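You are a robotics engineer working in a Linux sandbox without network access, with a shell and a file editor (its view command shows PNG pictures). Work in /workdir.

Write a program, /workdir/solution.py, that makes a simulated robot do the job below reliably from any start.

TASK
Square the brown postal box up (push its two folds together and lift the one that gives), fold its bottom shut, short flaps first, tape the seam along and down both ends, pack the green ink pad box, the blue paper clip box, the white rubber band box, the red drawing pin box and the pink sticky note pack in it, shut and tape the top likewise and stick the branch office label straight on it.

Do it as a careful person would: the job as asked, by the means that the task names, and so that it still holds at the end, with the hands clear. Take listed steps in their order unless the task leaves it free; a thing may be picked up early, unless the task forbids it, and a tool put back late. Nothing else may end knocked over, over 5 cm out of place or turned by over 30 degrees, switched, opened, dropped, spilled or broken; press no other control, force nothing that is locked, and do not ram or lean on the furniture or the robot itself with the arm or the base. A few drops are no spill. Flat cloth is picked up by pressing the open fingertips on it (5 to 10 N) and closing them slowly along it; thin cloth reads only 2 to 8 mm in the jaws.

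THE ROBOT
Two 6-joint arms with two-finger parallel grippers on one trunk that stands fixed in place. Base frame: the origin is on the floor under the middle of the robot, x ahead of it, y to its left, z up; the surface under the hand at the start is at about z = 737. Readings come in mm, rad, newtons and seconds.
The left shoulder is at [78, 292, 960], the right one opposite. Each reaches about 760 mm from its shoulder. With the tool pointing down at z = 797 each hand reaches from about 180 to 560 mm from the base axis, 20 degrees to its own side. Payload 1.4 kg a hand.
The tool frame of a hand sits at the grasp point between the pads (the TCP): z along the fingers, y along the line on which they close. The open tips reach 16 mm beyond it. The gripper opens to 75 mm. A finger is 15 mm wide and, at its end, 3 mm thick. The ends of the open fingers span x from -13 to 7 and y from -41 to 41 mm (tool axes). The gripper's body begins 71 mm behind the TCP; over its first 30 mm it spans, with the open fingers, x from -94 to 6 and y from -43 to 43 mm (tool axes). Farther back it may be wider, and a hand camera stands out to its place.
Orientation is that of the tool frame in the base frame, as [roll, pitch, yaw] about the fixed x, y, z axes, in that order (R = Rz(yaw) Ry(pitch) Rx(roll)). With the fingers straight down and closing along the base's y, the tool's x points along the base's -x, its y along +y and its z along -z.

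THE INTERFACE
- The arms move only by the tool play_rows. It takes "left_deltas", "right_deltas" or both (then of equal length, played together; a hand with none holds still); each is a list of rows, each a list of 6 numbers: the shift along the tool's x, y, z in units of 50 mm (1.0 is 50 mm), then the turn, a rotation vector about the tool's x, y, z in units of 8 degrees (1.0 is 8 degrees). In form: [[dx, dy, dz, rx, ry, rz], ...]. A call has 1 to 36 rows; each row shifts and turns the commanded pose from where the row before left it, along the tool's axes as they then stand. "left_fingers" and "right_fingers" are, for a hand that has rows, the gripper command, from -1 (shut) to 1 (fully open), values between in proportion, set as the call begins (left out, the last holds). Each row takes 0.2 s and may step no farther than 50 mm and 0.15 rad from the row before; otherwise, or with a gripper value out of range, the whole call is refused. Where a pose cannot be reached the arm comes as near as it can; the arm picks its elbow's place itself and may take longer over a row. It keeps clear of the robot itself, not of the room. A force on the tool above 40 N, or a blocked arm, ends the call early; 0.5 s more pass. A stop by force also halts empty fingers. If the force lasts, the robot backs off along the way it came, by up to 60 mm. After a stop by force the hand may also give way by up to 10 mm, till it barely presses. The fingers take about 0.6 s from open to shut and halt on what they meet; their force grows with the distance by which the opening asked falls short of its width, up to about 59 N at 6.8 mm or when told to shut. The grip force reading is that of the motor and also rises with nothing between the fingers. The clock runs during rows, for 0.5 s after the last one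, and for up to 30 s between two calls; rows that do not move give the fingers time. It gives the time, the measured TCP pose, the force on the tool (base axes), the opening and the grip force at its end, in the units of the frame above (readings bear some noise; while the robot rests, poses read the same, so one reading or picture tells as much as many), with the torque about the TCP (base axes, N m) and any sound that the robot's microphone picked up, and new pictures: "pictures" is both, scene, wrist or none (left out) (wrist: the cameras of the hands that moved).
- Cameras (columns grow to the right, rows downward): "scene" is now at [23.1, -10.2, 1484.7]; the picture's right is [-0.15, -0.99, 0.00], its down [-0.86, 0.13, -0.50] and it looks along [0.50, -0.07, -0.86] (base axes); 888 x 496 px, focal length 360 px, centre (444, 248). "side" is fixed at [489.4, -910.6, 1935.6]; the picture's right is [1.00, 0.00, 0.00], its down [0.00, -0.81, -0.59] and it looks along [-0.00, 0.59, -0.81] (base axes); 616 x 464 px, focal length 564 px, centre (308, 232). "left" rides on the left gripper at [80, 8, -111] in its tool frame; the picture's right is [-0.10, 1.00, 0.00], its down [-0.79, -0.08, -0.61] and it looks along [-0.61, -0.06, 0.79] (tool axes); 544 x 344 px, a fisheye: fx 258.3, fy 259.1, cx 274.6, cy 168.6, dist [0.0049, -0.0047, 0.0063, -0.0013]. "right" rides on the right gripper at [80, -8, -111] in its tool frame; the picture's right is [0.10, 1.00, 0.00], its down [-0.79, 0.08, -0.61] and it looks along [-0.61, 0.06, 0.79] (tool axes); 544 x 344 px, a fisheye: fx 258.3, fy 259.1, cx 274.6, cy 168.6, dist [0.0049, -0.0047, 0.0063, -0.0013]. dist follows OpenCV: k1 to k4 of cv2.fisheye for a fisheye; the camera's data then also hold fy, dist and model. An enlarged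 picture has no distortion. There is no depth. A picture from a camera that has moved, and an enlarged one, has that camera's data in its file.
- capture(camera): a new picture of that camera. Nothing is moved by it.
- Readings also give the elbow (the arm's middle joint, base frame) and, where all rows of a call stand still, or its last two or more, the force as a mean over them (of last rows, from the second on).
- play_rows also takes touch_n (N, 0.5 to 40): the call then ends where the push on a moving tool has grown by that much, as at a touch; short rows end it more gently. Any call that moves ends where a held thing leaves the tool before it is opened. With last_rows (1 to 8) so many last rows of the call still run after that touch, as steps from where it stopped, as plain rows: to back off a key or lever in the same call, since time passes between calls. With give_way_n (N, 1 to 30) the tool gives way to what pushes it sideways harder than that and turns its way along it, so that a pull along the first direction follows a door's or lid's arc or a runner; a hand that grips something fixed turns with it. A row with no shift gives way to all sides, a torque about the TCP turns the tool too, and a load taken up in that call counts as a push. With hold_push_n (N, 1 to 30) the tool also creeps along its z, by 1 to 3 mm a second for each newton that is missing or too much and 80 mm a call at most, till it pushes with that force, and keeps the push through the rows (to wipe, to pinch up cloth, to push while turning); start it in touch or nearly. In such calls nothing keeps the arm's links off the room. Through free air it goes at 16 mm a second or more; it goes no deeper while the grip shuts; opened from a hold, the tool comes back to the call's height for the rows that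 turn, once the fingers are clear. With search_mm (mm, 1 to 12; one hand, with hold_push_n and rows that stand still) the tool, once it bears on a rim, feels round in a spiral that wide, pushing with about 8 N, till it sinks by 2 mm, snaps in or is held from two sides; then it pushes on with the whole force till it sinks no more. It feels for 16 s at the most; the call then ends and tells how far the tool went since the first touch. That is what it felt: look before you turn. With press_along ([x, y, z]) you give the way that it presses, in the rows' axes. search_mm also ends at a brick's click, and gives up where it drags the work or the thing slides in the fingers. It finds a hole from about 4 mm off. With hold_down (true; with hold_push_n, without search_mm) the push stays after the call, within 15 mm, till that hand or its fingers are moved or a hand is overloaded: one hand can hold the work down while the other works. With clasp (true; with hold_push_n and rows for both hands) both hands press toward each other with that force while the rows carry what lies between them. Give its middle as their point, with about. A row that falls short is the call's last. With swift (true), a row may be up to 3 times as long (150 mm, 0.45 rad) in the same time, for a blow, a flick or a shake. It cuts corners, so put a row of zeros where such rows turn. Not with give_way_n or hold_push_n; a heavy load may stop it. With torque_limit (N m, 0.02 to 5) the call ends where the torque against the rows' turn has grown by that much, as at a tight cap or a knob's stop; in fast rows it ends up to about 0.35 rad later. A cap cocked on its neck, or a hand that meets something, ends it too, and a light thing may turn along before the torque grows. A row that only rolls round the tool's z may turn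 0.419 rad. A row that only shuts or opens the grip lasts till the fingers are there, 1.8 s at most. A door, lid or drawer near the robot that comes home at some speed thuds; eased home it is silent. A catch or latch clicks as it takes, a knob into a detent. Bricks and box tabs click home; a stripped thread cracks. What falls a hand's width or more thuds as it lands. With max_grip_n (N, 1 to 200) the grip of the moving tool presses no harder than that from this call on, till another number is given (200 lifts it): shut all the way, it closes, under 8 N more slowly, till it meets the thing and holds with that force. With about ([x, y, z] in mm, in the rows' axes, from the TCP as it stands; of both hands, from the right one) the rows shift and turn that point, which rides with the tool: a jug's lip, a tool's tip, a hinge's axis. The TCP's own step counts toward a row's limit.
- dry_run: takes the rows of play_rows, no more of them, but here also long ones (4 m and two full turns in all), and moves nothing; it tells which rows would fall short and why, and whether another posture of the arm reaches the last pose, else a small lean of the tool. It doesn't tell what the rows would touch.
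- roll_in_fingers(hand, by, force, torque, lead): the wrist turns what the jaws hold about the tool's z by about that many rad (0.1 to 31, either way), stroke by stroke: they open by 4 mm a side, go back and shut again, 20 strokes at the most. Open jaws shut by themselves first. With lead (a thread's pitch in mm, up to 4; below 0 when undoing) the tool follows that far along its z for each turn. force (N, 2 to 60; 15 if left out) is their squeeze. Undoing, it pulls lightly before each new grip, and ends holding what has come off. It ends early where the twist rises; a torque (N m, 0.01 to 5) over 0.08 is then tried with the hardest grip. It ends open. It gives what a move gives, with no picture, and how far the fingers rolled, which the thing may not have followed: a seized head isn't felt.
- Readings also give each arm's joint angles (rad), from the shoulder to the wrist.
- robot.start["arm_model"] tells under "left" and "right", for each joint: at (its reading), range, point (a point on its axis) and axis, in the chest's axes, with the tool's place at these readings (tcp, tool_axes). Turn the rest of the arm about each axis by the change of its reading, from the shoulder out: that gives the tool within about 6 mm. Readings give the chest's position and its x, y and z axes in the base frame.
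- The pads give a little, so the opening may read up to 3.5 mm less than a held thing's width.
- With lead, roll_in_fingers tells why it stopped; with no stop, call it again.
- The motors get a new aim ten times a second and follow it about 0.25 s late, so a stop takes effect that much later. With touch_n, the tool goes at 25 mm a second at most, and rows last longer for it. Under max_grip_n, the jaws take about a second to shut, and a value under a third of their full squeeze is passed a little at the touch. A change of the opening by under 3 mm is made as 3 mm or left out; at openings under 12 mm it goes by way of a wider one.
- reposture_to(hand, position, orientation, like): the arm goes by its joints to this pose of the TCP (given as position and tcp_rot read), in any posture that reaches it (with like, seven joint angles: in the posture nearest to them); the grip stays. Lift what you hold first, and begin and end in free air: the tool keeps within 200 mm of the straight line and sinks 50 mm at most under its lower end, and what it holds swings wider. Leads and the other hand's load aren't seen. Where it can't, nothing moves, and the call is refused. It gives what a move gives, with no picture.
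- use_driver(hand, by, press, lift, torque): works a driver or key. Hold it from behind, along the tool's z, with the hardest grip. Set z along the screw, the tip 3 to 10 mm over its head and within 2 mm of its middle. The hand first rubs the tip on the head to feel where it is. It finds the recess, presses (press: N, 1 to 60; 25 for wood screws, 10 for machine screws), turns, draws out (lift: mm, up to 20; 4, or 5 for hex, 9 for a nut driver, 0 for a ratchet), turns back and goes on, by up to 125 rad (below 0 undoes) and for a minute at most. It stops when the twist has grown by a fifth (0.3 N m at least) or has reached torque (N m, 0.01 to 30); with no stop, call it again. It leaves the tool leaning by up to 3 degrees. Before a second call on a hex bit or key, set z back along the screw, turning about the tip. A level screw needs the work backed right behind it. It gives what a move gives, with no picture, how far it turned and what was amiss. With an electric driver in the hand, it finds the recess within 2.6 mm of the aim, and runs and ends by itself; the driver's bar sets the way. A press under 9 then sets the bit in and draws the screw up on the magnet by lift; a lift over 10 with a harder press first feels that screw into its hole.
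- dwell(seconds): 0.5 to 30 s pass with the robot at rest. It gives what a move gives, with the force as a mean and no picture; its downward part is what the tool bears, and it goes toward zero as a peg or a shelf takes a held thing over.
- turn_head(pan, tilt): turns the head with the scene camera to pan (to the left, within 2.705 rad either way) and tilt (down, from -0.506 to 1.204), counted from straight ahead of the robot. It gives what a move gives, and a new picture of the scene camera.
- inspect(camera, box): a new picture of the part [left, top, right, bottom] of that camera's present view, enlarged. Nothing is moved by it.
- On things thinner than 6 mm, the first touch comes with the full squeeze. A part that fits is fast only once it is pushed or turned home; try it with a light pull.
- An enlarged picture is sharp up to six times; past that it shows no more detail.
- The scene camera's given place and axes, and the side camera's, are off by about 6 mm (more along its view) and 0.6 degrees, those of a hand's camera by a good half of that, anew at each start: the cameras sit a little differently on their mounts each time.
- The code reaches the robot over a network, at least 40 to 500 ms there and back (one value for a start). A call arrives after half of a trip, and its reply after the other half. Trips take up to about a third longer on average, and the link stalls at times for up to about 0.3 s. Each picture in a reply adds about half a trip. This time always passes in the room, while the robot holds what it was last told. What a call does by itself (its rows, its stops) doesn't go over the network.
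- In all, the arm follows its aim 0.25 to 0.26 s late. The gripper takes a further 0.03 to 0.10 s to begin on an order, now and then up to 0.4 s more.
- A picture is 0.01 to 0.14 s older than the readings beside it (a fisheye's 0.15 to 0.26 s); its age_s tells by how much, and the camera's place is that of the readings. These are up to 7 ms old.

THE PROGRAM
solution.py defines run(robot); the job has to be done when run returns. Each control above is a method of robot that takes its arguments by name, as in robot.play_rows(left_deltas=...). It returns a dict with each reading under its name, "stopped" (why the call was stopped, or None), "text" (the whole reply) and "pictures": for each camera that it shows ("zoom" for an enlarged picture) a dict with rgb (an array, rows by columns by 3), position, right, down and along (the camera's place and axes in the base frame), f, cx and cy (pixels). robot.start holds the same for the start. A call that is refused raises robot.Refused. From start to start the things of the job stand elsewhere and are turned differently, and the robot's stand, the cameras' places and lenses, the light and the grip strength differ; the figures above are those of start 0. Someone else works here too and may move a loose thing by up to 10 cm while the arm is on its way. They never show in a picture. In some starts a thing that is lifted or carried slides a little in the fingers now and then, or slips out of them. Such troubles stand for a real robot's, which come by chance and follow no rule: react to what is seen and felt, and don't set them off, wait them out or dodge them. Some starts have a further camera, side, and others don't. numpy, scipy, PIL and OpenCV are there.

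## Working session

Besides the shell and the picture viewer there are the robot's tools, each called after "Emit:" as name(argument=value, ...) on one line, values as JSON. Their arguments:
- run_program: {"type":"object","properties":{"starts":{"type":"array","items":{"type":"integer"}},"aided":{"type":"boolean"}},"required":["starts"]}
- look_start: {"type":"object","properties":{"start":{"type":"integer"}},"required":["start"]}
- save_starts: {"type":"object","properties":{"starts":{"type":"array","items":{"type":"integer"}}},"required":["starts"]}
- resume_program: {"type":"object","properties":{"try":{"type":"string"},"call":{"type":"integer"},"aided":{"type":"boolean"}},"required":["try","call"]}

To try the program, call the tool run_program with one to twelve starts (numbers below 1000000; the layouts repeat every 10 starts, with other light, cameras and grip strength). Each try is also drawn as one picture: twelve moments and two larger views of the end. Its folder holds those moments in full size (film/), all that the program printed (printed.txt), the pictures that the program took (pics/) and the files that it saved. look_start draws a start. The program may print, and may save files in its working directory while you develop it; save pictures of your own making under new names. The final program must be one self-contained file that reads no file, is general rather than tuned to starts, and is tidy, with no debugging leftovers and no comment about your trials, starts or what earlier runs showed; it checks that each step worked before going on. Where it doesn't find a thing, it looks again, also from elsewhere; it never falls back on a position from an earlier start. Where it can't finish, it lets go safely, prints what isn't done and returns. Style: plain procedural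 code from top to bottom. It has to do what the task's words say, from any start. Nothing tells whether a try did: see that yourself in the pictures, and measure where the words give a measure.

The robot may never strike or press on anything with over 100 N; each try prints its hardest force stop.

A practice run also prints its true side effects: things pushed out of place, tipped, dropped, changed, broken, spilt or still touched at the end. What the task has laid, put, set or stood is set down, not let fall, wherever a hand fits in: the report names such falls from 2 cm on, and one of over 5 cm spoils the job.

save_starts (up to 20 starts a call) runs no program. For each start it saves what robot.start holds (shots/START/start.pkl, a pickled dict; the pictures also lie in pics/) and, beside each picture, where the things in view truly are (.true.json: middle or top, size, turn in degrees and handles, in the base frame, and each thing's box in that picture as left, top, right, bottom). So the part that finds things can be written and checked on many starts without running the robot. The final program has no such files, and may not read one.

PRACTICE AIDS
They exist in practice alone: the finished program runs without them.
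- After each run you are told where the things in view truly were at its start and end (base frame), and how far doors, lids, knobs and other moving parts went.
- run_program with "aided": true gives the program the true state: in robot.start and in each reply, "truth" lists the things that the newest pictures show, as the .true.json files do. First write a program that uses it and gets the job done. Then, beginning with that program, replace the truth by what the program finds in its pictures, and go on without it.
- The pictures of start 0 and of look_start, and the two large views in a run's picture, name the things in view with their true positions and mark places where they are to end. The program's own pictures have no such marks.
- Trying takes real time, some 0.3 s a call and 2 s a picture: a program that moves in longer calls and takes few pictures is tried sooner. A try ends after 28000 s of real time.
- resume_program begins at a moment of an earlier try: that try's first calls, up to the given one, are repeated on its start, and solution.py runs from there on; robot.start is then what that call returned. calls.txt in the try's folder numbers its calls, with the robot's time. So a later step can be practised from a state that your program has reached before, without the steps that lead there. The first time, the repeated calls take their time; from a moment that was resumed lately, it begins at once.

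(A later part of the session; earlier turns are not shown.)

```bash
cd /workdir && ls && wc -l src/*.py && cat src/00_basics.py src/10_arm.py src/20_motion.py
```

```text
__pycache__
build.py
dev.py
exp.py
job.py
last.sh
lib.py
mock.py
mont.py
off.py
old
outs.sh
pics
runs
shots
solution.py
src
start0
sub.py
t1.py
t2.py
v
wrapper.py
   86 src/00_basics.py
  106 src/10_arm.py
  128 src/20_motion.py
  141 src/30_plan.py
   97 src/40_camera.py
  112 src/45_survey.py
  111 src/50_fit.py
  257 src/55_things.py
  117 src/60_square.py
   90 src/62_carry.py
   97 src/64_fold.py
  132 src/70_tape.py
   64 src/75_pack.py
   14 src/80_label.py
   74 src/90_main.py
 1626 total
"""Squares up a flat postal box, shuts and tapes its bottom, packs it, shuts and tapes its top and labels it.

Lengths are in mm, angles in degrees and forces in N. Places are in the base frame unless told otherwise.
"""
import itertools
from collections import namedtuple
from types import SimpleNamespace

import cv2
import numpy as np
from scipy.spatial.transform import Rotation

S = SimpleNamespace()  # all that is known about the robot and the room during a run


def trace(name): pass  # DEV
class Failed(Exception):
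    """A step of the job did not work."""


# ---------------------------------------------------------------- geometry

X, Y, Z = np.eye(3)
NIL = np.zeros(3)


def vec(*values):
    return np.array(values, float)


def cos(angle):
    return np.cos(np.radians(angle))


def sin(angle):
    return np.sin(np.radians(angle))


def atan2(y, x):
    return np.degrees(np.arctan2(y, x))


def wrap(angle, period=360):
    return (angle + period / 2) % period - period / 2


def dot(a, b):
    return (a * b).sum(-1)


def norm(v):
    return np.sqrt(dot(v, v))


def unit(v):
    return v / (norm(v)[..., None] + 1e-12)


def level(azimuth):
    """The horizontal unit vector with this azimuth."""
    return np.stack([cos(azimuth), sin(azimuth), np.zeros(np.shape(azimuth))], -1)


def azimuth(v):
    return atan2(v[..., 1], v[..., 0])


def turn(axis, angle=1.0):
    """The rotation by angle about a unit axis, or by a rotation vector alone."""
    return Rotation.from_rotvec(np.radians(axis * angle)).as_matrix()


def turn_vector(R):
    return np.degrees(Rotation.from_matrix(R).as_rotvec())


def axes(z, x):
    """The frame with this z axis whose x axis is as near to x as it can be."""
    z = unit(z)
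    x = unit(x - z * (x @ z))
    return np.stack([x, np.cross(z, x), z], -1)


def pointing(heading, dip, roll=0):
    """A tool's axes with the fingers along a heading and dip; the camera is underneath, or rolled toward the left."""
    return turn(Z, heading) @ turn(Y, 90 + dip) @ turn(Z, roll)
# ---------------------------------------------------------------- the arms

HANDS = ("left", "right")
SIDE = {"left": -1, "right": 1}
SHOULDER = {"left": vec(60, 300, 960), "right": vec(60, -300, 960)}
UPPER_ARM, FOREARM, WRIST_LINK, ELBOW_BEND = 264, 252.2, 74, 13.76
WRIST_TO_TCP = vec(44, 0, 166.3)
JOINT_MIN, JOINT_MAX = vec(-148, -88, 24, -88, 10, -118), vec(173, 118, 172, 88, 170, 118)
SOFTNESS = np.degrees(1 / vec(80, 80, 80, 10, 10, 10))  # lag of each motor, degrees per N m
FRICTION = vec(0.3, 1.0, 0.82, 0.5, 0.68, 0.54)  # lag of each motor while it moves
FLEX = vec(0.04, 0.05, 0.03, 0.4, 0.7, 0.7)  # give between motor and link, degrees per N m
PLAY = vec(0.16, 0.08, 0.02, 0.09, 0.08, 0.09)  # by how much a link trails its motor
SLACK = vec(0, 0, 0, 0.12, 0.03, 0.03)  # by how much the least weight shifts a link
# The errors that differ from run to run, by rows: joint offsets, the camera's seat and the arm's foot (shift, turn).
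NO_ERROR = np.zeros((3, 6))
USUAL_ERROR = np.array([[0] * 6, [0] * 6, [0, 0, 0, 0.15, -0.7, 0]])
ERROR_SPREAD = np.array([[0.6, 0.4, 0.7, 2.5, 2.5, 3.5], [3.5, 3.5, 3.5, 0.3, 0.3, 0.3], [5, 4, 3, 0.25, 0.3, 0.1]])
TIP = vec(0, 0, 16)

# The tool point `at` is to be at p, with the tool's axes R, and to push with `force`; the fingers go to `gap` on the way.
Aim = namedtuple("Aim", "p R force at gap", defaults=(NIL, TIP, None))


def shifted(aim, by):
    """The aim moved by a vector, without its push."""
    return aim._replace(p=aim.p + by, force=NIL)


def pushing(aim, force):
    return aim._replace(force=force)


def opened(aim, gap):
    return aim._replace(gap=gap)


def footing(hand, error):
    """Where the arm's first joint is and how it is turned; with its own errors unless others are given."""
    foot = (S.arm[hand].error if error is None else error)[2]
    return SHOULDER[hand] + foot[:3], turn(foot[3:])


def posture(hand, q, error=None):
    """Forward kinematics: the TCP, the tool's axes, and each joint's pivot and axis."""
    side, (foot, tilt) = SIDE[hand], footing(hand, error)
    out, across, up = level(side * q[..., 0]) @ tilt.T, level(side * q[..., 0] + 90) @ tilt.T, tilt @ Z
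    pitch = np.cumsum(q[..., 1:4], -1) - vec(0, ELBOW_BEND, 0)
    links = [sin(pitch[..., i, None]) * out + cos(pitch[..., i, None]) * up for i in range(3)]
    shoulder = foot + 20 * out
    elbow = shoulder + UPPER_ARM * links[0]
    wrist = elbow + FOREARM * links[1]
    knuckle = wrist + WRIST_LINK * links[2]
    hinge = np.cross(across, links[2])
    swing, roll = side * (q[..., 4, None] - 90), side * q[..., 5, None]
    z = cos(swing) * links[2] - sin(swing) * across
    x = cos(roll) * hinge + sin(roll) * np.cross(z, hinge)
    R = np.stack([x, np.cross(z, x), z], -1)
    pivots = np.stack([shoulder - 20 * out, shoulder, elbow, wrist, knuckle, knuckle], -2)
    joint_axes = np.stack([side * up + 0 * z, across, across, across, side * hinge, side * z], -2)
    return SimpleNamespace(p=knuckle + R @ WRIST_TO_TCP, R=R, pivots=pivots, axes=joint_axes)


def joints_for(hand, aims, error=None):
    """Inverse kinematics: the joint angles for a list of aims, and how far each is within the arm's range."""
    side, (foot, tilt) = SIDE[hand], footing(hand, error)
    R = tilt.T @ np.array([aim.R for aim in aims])
    knuckle = (np.array([aim.p - aim.R @ (aim.at + WRIST_TO_TCP) for aim in aims]) - foot) @ tilt
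    heading = azimuth(knuckle)
    out = level(heading)
    across = np.cross(Z, out)
    x, z = R[..., 0], R[..., 2]
    link = unit(z - across * dot(z, across)[:, None])
    span = knuckle - WRIST_LINK * link - 20 * out
    bend = np.degrees(np.arccos(np.clip((dot(span, span) - UPPER_ARM**2 - FOREARM**2) / (2 * UPPER_ARM * FOREARM), -1, 1)))
    q2 = 90 - atan2(span[:, 2], dot(span, out)) - atan2(FOREARM * sin(bend), UPPER_ARM + FOREARM * cos(bend))
    q3 = bend + ELBOW_BEND
    q4 = wrap(90 - q2 - q3 - atan2(link[:, 2], dot(link, out)))
    hinge = np.cross(across, link)
    swing = atan2(-dot(z, across), dot(z, link))
    roll = atan2(dot(np.cross(hinge, x), z), dot(hinge, x))
    q = np.stack([side * heading, q2, q3, q4, 90 + side * swing, side * roll], -1)
    return q, np.minimum(np.minimum(q - JOINT_MIN, JOINT_MAX - q).min(-1), (512 - norm(span)) / 2)


def torques(arm, point, force):
    """What a force at a point does to each joint, in N m."""
    return dot(arm.axes, np.cross(point[..., None, :] - arm.pivots, force[..., None, :])) / 1000


def weight_torques(arm):
    """What the arm's own weight does to each joint."""
    pivots = np.moveaxis(arm.pivots, -2, 0)
    parts = [((pivots[i] + pivots[i + 1]) / 2, weight, i) for i, weight in ((1, 12), (2, 9), (3, 4.5), (4, 4))]
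    parts.append((arm.p + arm.R @ vec(-32, 0, -90), 6, 5))
    return sum(torques(arm, point, -weight * Z) * (np.arange(6) <= last) for point, weight, last in parts)


def sag(hand, q, heading, effort):
    """By how much the links stand beyond their motors, which last moved along heading and exert effort on the work."""
    torque = weight_torques(posture(hand, q)) - effort
    return FLEX * torque + SLACK * np.tanh(torque / 0.05) - PLAY * np.clip(heading, -1, 1)


def load_torques(hand, arm):
    load = S.arm[hand].load
    return torques(arm, arm.p + arm.R @ load.centre, load.weight * Z) if load else np.zeros(6)
# ---------------------------------------------------------------- moving and feeling

# What a hand carries: its weight and, in the tool's frame, its centre and the balls that cover it.
Load = namedtuple("Load", "weight centre balls")


def read_pose(hand):
    return vec(*S.reply[hand + "_position"]), Rotation.from_euler("xyz", S.reply[hand + "_tcp_rot"]).as_matrix()


def read_joints(hand):
    return joints_for(hand, [Aim(*read_pose(hand), at=NIL)], NO_ERROR)[0][0]


def gap(hand):
    return S.reply[hand + "_finger_gap"]


def true_joints(hand, effort=0):
    arm, q = S.arm[hand], read_joints(hand)
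    return q + arm.error[0] + sag(hand, q, arm.heading, effort + load_torques(hand, posture(hand, q)))


def take_over(hand):
    """Carry on from where the arm stands, whatever it was meant to do."""
    arm = S.arm[hand]
    arm.q = true_joints(hand)
    now = posture(hand, arm.q)
    arm.aim = Aim(now.p, now.R, at=NIL)


def feel(hand, at=None):
    """Where the tool truly is and with what force it pushes, from the lag of its motors."""
    arm = S.arm[hand]
    at = arm.aim.at if at is None else at
    now = posture(hand, true_joints(hand))
    lag = joints_for(hand, [arm.sent], NO_ERROR)[0][0] - read_joints(hand)
    lag -= 0.8 * FRICTION * arm.heading.clip(-1, 1) + SOFTNESS * load_torques(hand, now)
    levers = torques(now, now.p + now.R @ at, np.eye(3)).T
    rows = np.vstack([levers * (SOFTNESS / FRICTION)[:, None], np.eye(3) / 20])
    force = np.linalg.lstsq(rows, np.r_[lag / FRICTION, NIL], rcond=None)[0]
    now = posture(hand, true_joints(hand, levers @ force))
    return Aim(now.p + now.R @ at, now.R, force, at)


def blend(a, b, count):
    """Even steps from the aim a to the aim b."""
    swing = turn_vector(a.R.T @ b.R)
    return [Aim(a.p + (b.p - a.p) * s, a.R @ turn(swing, s), a.force + (b.force - a.force) * s, a.at + (b.at - a.at) * s, b.gap)
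            for s in np.arange(1, count + 1) / count]


def step_count(a, b, mm, deg):
    shift = norm(b.p - a.p - a.R @ (b.at - a.at))
    return int(np.ceil(max(shift / mm, norm(turn_vector(a.R.T @ b.R)) / deg, norm(b.force - a.force) / 4, 1e-6)))


def commands(hand, aims):
    """The poses to ask for so that the soft arm truly follows the aims and pushes as they say."""
    arm = S.arm[hand]
    q = joints_for(hand, aims)[0]
    headings = []
    for step in np.diff(q, axis=0, prepend=[arm.q]):
        arm.heading = arm.heading + (np.sign(step) - arm.heading) * np.minimum(1, abs(step) / 0.4)
        headings.append(arm.heading)
    arm.q, arm.aim = q[-1], aims[-1]
    poses = posture(hand, q)
    effort = torques(poses, np.array([a.p for a in aims]), np.array([a.force for a in aims])) + load_torques(hand, poses)
    q = q - arm.error[0] - sag(hand, q, headings, effort) + FRICTION * headings + SOFTNESS * effort
    poses = posture(hand, np.clip(q, JOINT_MIN, JOINT_MAX), NO_ERROR)
    return [Aim(p, R, at=NIL) for p, R in zip(poses.p, poses.R)]


def play(paths, **options):
    """Send one aim a row for each hand in paths; the fingers are set as the first row begins."""
    rows = {hand: [] for hand in paths}
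    for goals in zip(*[commands(hand, aims) for hand, aims in paths.items()]):
        count = max(step_count(S.arm[hand].sent, goal, 49, 8.4) for hand, goal in zip(paths, goals))
        for hand, goal in zip(paths, goals):
            for pose in blend(S.arm[hand].sent, goal, count):
                last, S.arm[hand].sent = S.arm[hand].sent, pose
                rows[hand].append(np.r_[(pose.p - last.p) @ last.R / 50, turn_vector(last.R.T @ pose.R) / 8].tolist())
    for hand, aims in paths.items():
        if aims[-1].gap is not None:
            S.arm[hand].gap = aims[-1].gap
            options[hand + "_fingers"] = float(aims[-1].gap / 37.5 - 1)
    for first in range(0, max(map(len, rows.values())), 36):
        S.reply = S.robot.play_rows(**{hand + "_deltas": rows[hand][first:first + 36] for hand in rows}, **options)
        if S.reply["stopped"]:
            for hand in paths:
                S.arm[hand].sent = Aim(*read_pose(hand), at=NIL)
                take_over(hand)
            raise Failed("the move was stopped: " + str(S.reply["stopped"]))


def move(paths, mm=25, deg=6, rest=1, **options):
    """Go straight through lists of aims, one for each hand; the hands pass their n-th aims together."""
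    last, calls = {hand: S.arm[hand].aim for hand in paths}, []
    for index in range(max(map(len, paths.values()))):
        goals = {hand: aims[min(index, len(aims) - 1)] for hand, aims in paths.items()}
        count = max(step_count(last[hand], goals[hand], mm, deg) for hand in paths)
        if not calls or any(goals[hand].gap != last[hand].gap for hand in paths):
            calls.append({hand: [] for hand in paths})
        for hand in paths:
            calls[-1][hand] += blend(last[hand], goals[hand], count)
        last = goals
    for call in calls:
        play({hand: aims + aims[-1:] * rest for hand, aims in call.items()}, **options)


def fingers(hand, opening, rows=3, **options):
    play({hand: [opened(S.arm[hand].aim, opening)] * rows}, **options)


def settle(*hands, within=1.2):
    """Nudge joints that friction has left short, till the free tools are where they are meant to be."""
    for _ in range(3):
        astray = []
        for hand in hands:
            arm, q = S.arm[hand], true_joints(hand)
            if norm(posture(hand, q).p - posture(hand, arm.q).p) > within:
                short = arm.q - q
                lead = np.sign(short) * np.maximum(np.sign(short) * (arm.heading + short / FRICTION), 0.7)
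                arm.heading = np.where(abs(short) > 0.07, np.clip(lead, -2.5, 2.5), arm.heading)
                astray.append(hand)
        if not astray:
            return
        play({hand: [S.arm[hand].aim] * 2 for hand in astray})
```

```bash
cd /workdir && cat src/30_plan.py src/62_carry.py src/90_main.py dev.py exp.py
```

```text
# ---------------------------------------------------------------- keeping clear of things

Solid = namedtuple("Solid", "centre R half")
# Balls (x, y, z, radius) that cover the gripper's body and camera, and one finger from its pad outward.
HAND_BALLS = np.array([(x, y, -86, 27) for x in (-16, -72) for y in (-21, 21)]
                      + [(-44, 0, -122, 34), (10, 0, -126, 15), (38, 0, -126, 15), (64, 0, -126, 15), (89, 0, -123, 24)], float)
FINGER_BALLS = np.array([(3, 2, 12, 4.5), (-9, 2, 12, 4.5), (-2, 4, -8, 9), (-22, 4, -8, 8), (-4, 6, -32, 11), (-24, 6, -32, 11),
                         (-44, 5, -32, 9), (-6, 8, -58, 13), (-36, 8, -58, 13), (-68, 6, -58, 11)])


def cover(hand, q, gaps=None, load=None):
    """Balls that cover the arm, from its foot out to its load: their centres for each row of q, and their radii."""
    poses, load = posture(hand, q), load or S.arm[hand].load
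    line = poses.pivots - 190 * Z * (np.arange(6) == 0)[:, None]
    centres, radii = [], []
    for joint, (count, radius) in enumerate(((3, 52), (4, 48), (5, 40), (2, 36))):
        along = np.arange(1, count + 1)[:, None] / count
        centres.append(line[:, joint, None] * (1 - along) + line[:, joint + 1, None] * along)
        radii += [radius] * count
    half_gaps = np.array([S.arm[hand].gap if gap is None else gap for gap in gaps or [None]])[:, None, None] / 2
    for balls, side in [(HAND_BALLS, 0), (FINGER_BALLS, 1), (FINGER_BALLS * vec(1, -1, 1, 1), -1)] + ([(load.balls, 0)] if load else []):
        centres.append(poses.p[:, None] + (balls[:, :3] + side * half_gaps * Y) @ poses.R.transpose(0, 2, 1))
        radii += list(balls[:, 3])
    return np.concatenate(centres, 1), np.array(radii)


def distance(solid, points):
    beyond = abs((points - solid.centre) @ solid.R) - solid.half
    return norm(np.maximum(beyond, 0)) + np.minimum(beyond.max(-1), 0)


def between(a, a_radii, b, b_radii):
    """The room between two sets of balls, row by row."""
    squares = dot(a, a)[:, :, None] + dot(b, b)[:, None] - 2 * a @ b.transpose(0, 2, 1)
    return (np.sqrt(abs(squares)) - a_radii[:, None] - b_radii).min((1, 2))


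def clearance(covers, touching=(), moving=HANDS):
    """The least room around the moving arms for each row of their covers."""
    room = [between(*covers["left"], *covers["right"])] if len(covers) == 2 else []
    for centres, radii in [covers[hand] for hand in covers if hand in moving]:
        room.append(between(centres[:, :10], radii[:10], centres[:, 14:], radii[14:]))
        centres, radii = centres[:, 4:], radii[4:]
        room += [(distance(solid, centres) - radii).min(1) for name in S.solids if name not in touching for solid in S.solids[name]]
        room.append((centres[..., 2] - radii - S.table)[:, radii > (9 if "table" in touching else 0)].min(1))
    return np.min(np.broadcast_arrays(*room), 0)


# Lists of aims by hand, and how easily the arms follow them: the least of their spare range (degrees) and room (mm).
Plan = namedtuple("Plan", "ease paths choice", defaults=(None,))


def rate(paths, touching=(), choice=None, load=None):
    """The plan for these paths; load is what the right hand will carry by then."""
    covers, spare = {}, np.inf
    for hand, aims in paths.items():
        q, margin = joints_for(hand, aims)
        if margin.min() < -15:
            return Plan(margin.min(), paths, choice)
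        asked = q + SOFTNESS * torques(posture(hand, q), np.array([aim.p for aim in aims]), np.array([aim.force for aim in aims]))
        spare = min(spare, margin.min(), (asked - JOINT_MIN).min() + 4, (JOINT_MAX - asked).min() + 4)
        covers[hand] = cover(hand, q, [aim.gap for aim in aims], load if hand == "right" else None)
    return Plan(min(spare, clearance(covers, touching).min()), paths, choice)


def easiest(plans, enough=10):
    """The first of the plans that is easy enough, else the easiest one."""
    best = Plan(-np.inf, {})
    for plan in plans:
        best = plan if plan.ease > best.ease else best
        if best.ease >= enough:
            break
    return best


def both(plan_for):
    """One plan out of those for either hand."""
    left, right = map(plan_for, HANDS)
    return Plan(min(left.ease, right.ease), {**left.paths, **right.paths}, right.choice)


def feasible(plan):
    print("   ease %.0f" % plan.ease) if plan.ease < 4 else None  # DEV
    if plan.ease < -4:
        raise Failed("the arms have no room or reach for the next move")
    return plan


def part(paths, first, end=None):
    return {hand: aims[first:end] for hand, aims in paths.items()}


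def starts(paths):
    return {hand: aims[0] for hand, aims in paths.items()}


def by_preference(*ranges):
    """All combinations of the values, those with early values first."""
    picks = sorted(itertools.product(*[range(len(values)) for values in ranges]), key=lambda pick: sum(i * i for i in pick))
    return [tuple(values[i] for values, i in zip(ranges, pick)) for pick in picks]


PACE = vec(4.5, 5, 6, 7, 7, 8)  # how far each joint goes in one row of a free move


def travel(goals, rest=1, pace=1.0, **options):
    """Take the hands through free air to their goals, round whatever is in the way."""
    start = np.array([S.arm[hand].q for hand in HANDS])
    end = np.array([joints_for(hand, [goals[hand]])[0][0] if hand in goals else S.arm[hand].q for hand in HANDS])
    moving = np.array([[hand in goals] for hand in HANDS])

    def rows_of(stops):
        legs = [np.linspace(a, b, int(np.ceil((abs(b - a) / PACE).max() / pace)) + 1)[1:] for a, b in zip(stops, stops[1:])]
        return np.concatenate([[stops[0]]] + legs)

    def shortfall(rows):
        rows = np.insert(rows, np.arange(1, len(rows)), (rows[1:] + rows[:-1]) / 2, 0)
        room = clearance({hand: cover(hand, rows[:, i], [goals.get(hand, S.arm[hand].aim).gap]) for i, hand in enumerate(HANDS)}, moving=goals)
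        ramp = 2.0 * np.arange(len(rows)) - 2
        return (np.minimum(22, np.minimum(room[0] + ramp, room[-1] + ramp[::-1])) - room).max()

    random = np.random.default_rng(0)
    routes = [[start, end]]
    for spread in np.linspace(3, 35, 500):
        shares = np.sort(random.uniform(-0.2, 1.2, (2, 2, 1)), 0).clip(0, 1)[:random.integers(1, 3)]
        detours = start + (end - start) * shares + moving * spread * (random.normal(size=(len(shares), 2, 6)) * 0.6 - vec(0, 0.7, 0.3, 0, 0, 0))
        routes.append([start, *np.where(moving, np.clip(detours, JOINT_MIN + 8, JOINT_MAX - 8), start), end])
    best, least = None, np.inf
    for rows in sorted(map(rows_of, routes), key=len):
        value = shortfall(rows)
        if value < least:
            best, least = rows, value
        if value <= 0:
            break
    if least > 15:
        raise Failed("there is no free way for the arms")
    paths = {}
    for hand, goal in goals.items():
        poses = posture(hand, best[1:-1, HANDS.index(hand)])
        paths[hand] = [Aim(p, R, at=NIL) for p, R in zip(poses.p, poses.R)] + [goal] * (1 + rest)
    play(paths, **options)
# ---------------------------------------------------------------- turning and tipping the box between both hands

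def middle(box):
    """The height of the walls' middle over the table."""
    return 78.5 if box.lying else 47.3 if box.lower_flaps else 121.5


def moved(box, place, tip=0):
    """The box as it will be at another place, tipped away from the robot by 0 or 90 degrees."""
    box = SimpleNamespace(**{**vars(box), "place": place})
    if tip and not box.lying:
        box.lower_flaps, box.angles = 90, vec(90, 0, 0, 0)
    box.lying ^= bool(tip)
    return box


def room_round(points, *ignored):
    """How far points are from the things on the table."""
    return min(distance(solid, points).min() for name in S.solids if name not in ignored for solid in S.solids[name])


def within_table(points):
    """How far points lie within what is known of the table."""
    return min(cv2.pointPolygonTest(S.table_top, (float(x), float(y)), True) for x, y, _ in points)


LATTICE = np.mgrid[-1:1:5j, -1:1:7j, -1:1:5j].reshape(3, -1).T
# How a hand meets an end wall: its slant from the wall's normal (below 0 with the camera toward the wall) and its roll round it.
TIPPING_STYLES = by_preference((32, -32, -45, 20, -60), (0, -15, 15, -30))
TURNING_STYLES = by_preference((32, -45, -65, -82, 20, -30), (90, 65, 115, 40, 15))


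def plan_carry(box, place, tip=0):
    end, poses = moved(box, place, tip), []
    for share in np.linspace(0, 1, 7):
        x, y, _, yaw = box.place + (place - box.place) * share
        height = middle(box) * cos(tip * share) + middle(end) * sin(tip * share)
        poses.append((vec(x, y, S.table + height), turn(Z, yaw) @ turn(Y, tip * share)))
    low, high = extent(box)
    body = (low + high) / 2 + LATTICE * (high - low) / 2 - middle(box) * Z
    swept = np.array([centre + body @ R.T for centre, R in poses])
    room = min(room_round(swept[1:], "box") - 5, within_table(swept[-1, [0, 4, 30, 34, -35, -31, -5, -1]]) + 45)
    if room < -4:
        return Plan(room, {}, place)
    grip = vec(-18, 0, 35) if box.lying else vec(-35, 0, 0) if tip else vec(0, 0, 20)

    def plan(hand, slant, roll):
        inward, onward = SIDE[hand] * Y, cos(roll) * X - sin(roll) * Z
        tool = axes(cos(slant) * inward + abs(sin(slant)) * onward, slant * onward)
        point = (grip if tip else grip * sin(roll) ** 4) - 115 * inward
        held = [Aim(centre + R @ point, R @ tool, R @ inward * 11, vec(-8 * np.sign(slant), 0, 14), 50) for centre, R in poses]
        free = [[shifted(aim, -aim.force * back) for back in (2.5, 0)] for aim in (held[0], held[-1])]
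        lifted = [aim._replace(p=aim.p + (10 if tip else 4) * Z) for aim in held]
        return rate({hand: free[0] + held[:1] + lifted + held[-1:] + free[1][::-1]}, ("box",), place)
    plan = both(lambda hand: easiest(plan(hand, *style) for style in (TIPPING_STYLES if tip else TURNING_STYLES)))
    return plan._replace(ease=min(plan.ease, room))


def places(yaws, sideways=(0, -40, 40, -80, 80)):
    """Places for the box round the middle of where it lay flat."""
    return [np.r_[spot_on(S.home, vec(x, y, 0)), yaw] for x, y, yaw in by_preference((0, -25, 25, -50, 50, -75), sideways, yaws)]


def place_for(candidates, tip, *uses):
    """The place to which the box can be carried, and at which the plans that follow are easiest."""
    def plans():
        best = -np.inf
        for place in candidates:
            ease = np.inf
            for use in uses + (lambda _: plan_carry(S.box, place, tip),):
                ease = min(ease, use(moved(S.box, place, tip)).ease)
                if ease <= best:
                    break
            best = max(best, ease)
            yield Plan(ease, {}, place)
    return feasible(easiest(plans())).choice


def carry(place, tip=0):
    """Clasp the box by its end walls and set it down at a place."""
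    paths = approach(lambda: plan_carry(S.box, place, tip))
    move(part(paths, 1, 3), mm=10)
    print("   span %.1f" % span(), [(feel(hand).p - S.arm[hand].aim.p, feel(hand).force) for hand in HANDS])  # DEV
    if abs(span() - 230) > 14:
        move({hand: aims[1::-1] for hand, aims in paths.items()})
        raise Failed("the hands missed the box's end walls")
    move(part(paths, 3, -2), mm=12, deg=5)
    print("   span %.1f" % span(), [(feel(hand).p - S.arm[hand].aim.p, feel(hand).force) for hand in HANDS])  # DEV
    note_box(**vars(moved(S.box, place, tip)))
    move(part(paths, -2), mm=10)
# ---------------------------------------------------------------- the job

def begin(robot):
    S.robot, S.reply, S.scene_error = robot, robot.start, NO_ERROR
    S.arm = {hand: SimpleNamespace(error=USUAL_ERROR, load=None, gap=gap(hand), heading=np.zeros(6),
                                   sent=Aim(*read_pose(hand), at=NIL)) for hand in HANDS}
    for hand in HANDS:
        take_over(hand)
    S.view = {camera: view_of(robot.start["pictures"][camera], camera) for camera in HANDS + ("scene",)}
    S.table = 825  # until the table has been seen, keep well above it and short of its far half
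    S.solids = {"robot": solids_of([(-32, 0, 400, 780, 0, 795), (0, 0, 100, 100, 0, 1500)], np.zeros(4)),
                "card": solids_of([(750, 0, 400, 900, 0, 1020)], np.zeros(4))}
    S.place = {}


FOLDING = (plan_short_flaps, plan_near_flap, plan_far_flap)


def facing():
    """Yaws at which the box faces both arms."""
    return azimuth(S.home) + vec(0, 12, -12, 24)


def stand_up():
    carry(place_for(places(facing()), 90, *FOLDING), 90)


def turn_for_taping():
    carry(place_for(places(azimuth(S.home) / 2 + vec(60, 72, 48, 84)), 0, plan_taping))


def turn_gun_aside():
    turn_gun(gun_rest())


def turn_gun_home():
    turn_gun(S.gun_home)


def plan_tipping(box):
    return plan_carry(box, box.place, 90)


def turn_back():
    carry(place_for(places(facing()), 0, plan_tipping))


def lay_over():
    carry(place_for(places(facing()), 90, plan_tipping), 90)


def stand_upright():
    S.packing = packing_order()
    carry(place_for(places(facing()), 90, plan_all_packing), 90)


def set_for_folding():
    if min(plan(S.box).ease for plan in FOLDING) < 5:
        carry(place_for(places(facing()), 0, *FOLDING))


def turn_for_labelling():
    carry(place_for(places(facing()), 0, plan_labelling))


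STEPS = [("looking round", survey), ("squaring the box up", square_up), ("standing it bottom up", stand_up),
         ("folding its bottom", fold_flaps), ("turning it for the tape gun", turn_for_taping),
         ("turning the tape gun", turn_gun_aside), ("taping the bottom", tape_seam),
         ("turning the box back", turn_back), ("laying it over", lay_over), ("standing it upright", stand_upright),
         *[(f"packing thing {index + 1} of {len(GOODS)}", pack, index) for index in range(len(GOODS))],
         ("setting the box for folding", set_for_folding), ("folding its top", fold_flaps),
         ("turning it for the tape gun", turn_for_taping), ("taping the top", tape_seam),
         ("putting the tape gun back", turn_gun_home), ("turning the box for the label", turn_for_labelling),
         ("sticking the label on", stick_label)]
"""dev harness: runs job.STEPS with truth logging, state pickles (auto resume) and hooks from exp.py"""
import sys,os,glob,pickle,contextlib,traceback,shutil,time,copy
import job
from job import *
from PIL import Image
np.set_printoptions(precision=1,suppress=True,linewidth=220)
D=SimpleNamespace(n=0,T={},k=0,heard=[],t=0)
class Proxy:
    def __init__(s,r): s.r=r;s.start=r.start;s.Refused=r.Refused
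    def __getattr__(s,name):
        def f(**k):
            r=getattr(s.r,name)(**k);D.n+=1;note(r)
            if r.get('stopped'): print(D.n,'STOPPED',r['stopped'])
            odd=[l for l in r['text'].split('\n') if 'reach' in l or 'short' in l or 'clear' in l]
            if odd: print(D.n,'TEXT',odd)
            if r.get('heard'): D.heard.append((D.n,r['heard']))
            return r
        return f
def note(r):
    D.t=r.get('time_s',D.t)
    for t in r.get('truth',[]) or []: D.T[t['name'].replace('brown postal box ','')]=dict(t,n=D.n)
def save(i):
    pickle.dump((vars(D),{k:v for k,v in vars(S).items() if k!='robot' and (k!='views' or i==1)},i),open(f'state_{i:02d}_{D.n}_t{D.t}.pkl','wb'))
def main(robot):
    import exp
    P=Proxy(robot);first=0;t=robot.start.get('time_s',1)
    if t>0:
        fs=[f for f in glob.glob('/workdir/runs/*/state_*_t*.pkl') if abs(float(f.split('_t')[-1][:-4])-t)<.06]
        for f in sorted(fs,key=os.path.getmtime)[::-1]:
            d,s,first=pickle.load(open(f,'rb'))
            if 'left_position' not in robot.start or norm(vec(*s['reply']['left_position'])-robot.start['left_position'])<3: break
        vars(D).update(d);vars(S).update(s);S.robot=P;print('resumed',f)
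    else: note(robot.start);D.first=robot.start['pictures'];job.begin(P)
    steps=exp.setup(list(job.STEPS))
    for i,(name,fn,*a) in enumerate(steps):
        if i<first: continue
        if i>first: save(i)
        print(f'== {i} {name} call {D.n} t {D.t}');fn(*a)
    save(len(steps));print('== end call',D.n,'t',D.t)
def run(robot):
    shutil.copy('/workdir/exp.py','exp.txt');shutil.copy('/workdir/job.py','job.txt')
    with open('out.txt','w',buffering=1) as f, contextlib.redirect_stdout(f):
        try: main(robot)
        except Exception: print(D.n,D.t,''.join(traceback.format_exc().splitlines(True)[7:])[-900:])
        if D.heard: print('heard',[(n,str(h)[:40]) for n,h in D.heard][-12:])
PARTS={'brown postal box':('centre',(0,0,-76.7)),'back wall':('centre',(0,0,76.7)),'right wall':('centre',(111.7,0,0)),'left wall':('centre',(-111.7,0,0))}
for _e,_s in (('bottom',-1),('top',1)):
    PARTS.update({f'front {_e} flap':('pivot',(0,45.5*_s,-76.7)),f'back {_e} flap':('pivot',(0,45.5*_s,76.7)),f'right {_e} flap':('pivot',(111.7,41.5*_s,0)),f'left {_e} flap':('pivot',(-111.7,41.5*_s,0))})
def boxpose(age=2):
    k=[n for n in PARTS if n in D.T and D.T[n]['n']>=D.n-age and PARTS[n][0] in D.T[n]]
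    if len(k)<3: return None
    th=shear();a=np.array([PARTS[n][1] for n in k],float);b=np.array([D.T[n][PARTS[n][0]] for n in k])
    h=np.clip(a[:,2]+75,0,150);e=a[:,0]-np.clip(a[:,0],-110,110);a[:,0]+=h*cos(th)+e*(sin(th)-1);a[:,2]+=h*(sin(th)-1)-e*cos(th)
    R=Rotation.align_vectors(b-b.mean(0),a-a.mean(0))[0].as_matrix()
    return b.mean(0)-R@a.mean(0),R
def shear():
    c=[(D.T[n]['n'],180-D.T[n]['now'] if n=='back wall' else D.T[n]['now']) for n in('back wall','left wall','right wall') if n in D.T];return max(c)[1] if c else 90
def boxline(age=2):
    o=''.join(' '+''.join(w[0] for w in n.split()[:2])+'=%d'%D.T[n]['now'] for n in sorted(D.T,key=lambda n:n.split()[::-1]) if 'flap' in n and D.T[n]['n']>=D.n-age and abs(D.T[n]['now'])>2.5);b=boxpose(age)
    if not b: return '?'+o
    d=(b[0]-S.box.place[:3]-middle(S.box)*Z)@turn(Z,S.box.place[3]);tilt=np.degrees(np.arccos(min(1,abs(b[1][2]).max())))
    return '%s yaw%+.1f'%(d,wrap(azimuth(b[1][:,0])+90-S.box.place[3],180))+(' TILT%.0f'%tilt if tilt>1.5 else '')+' w=%d'%shear()+o
def snap(name,point=None,radius=170,cam=None):
    pics=D.first;cam=cam or('side' if 'side' in pics else 'scene');point=S.box.place[:3]+(middle(S.box)+25)*Z if point is None else point
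    if cam=='side' and cam not in S.view: S.view[cam]=view_of(pics[cam],cam)
    v=job.close_up(cam,point,radius);Image.fromarray(v.rgb).save(f'{D.n:03d}_{name.replace(" ","_")}.png');return v
def trace(name):
    if not D.trace: return
    snap(name);print(D.n,name,boxline(0),'|',*[f'{h[0]}{(feel(h).p-S.arm[h].aim.p).round().astype(int)}F{feel(h).force.round().astype(int)}' for h in HANDS if norm(S.arm[h].aim.force)>0])
job.trace=trace;D.trace=True
_fit_box=job.fit_box
def fit_box(views,*a):
    before=copy.deepcopy(S.box);r=_fit_box(views,*a)
    if hasattr(S,'robot'):
        print(D.n,'   true',boxline());pickle.dump((views,a,before,S.table,copy.deepcopy(D.T),D.n),open(f'fit_{D.n:03d}.pkl','wb'))
    return r
job.fit_box=fit_box
from dev import *
def setup(steps):
    return steps[:5]
```

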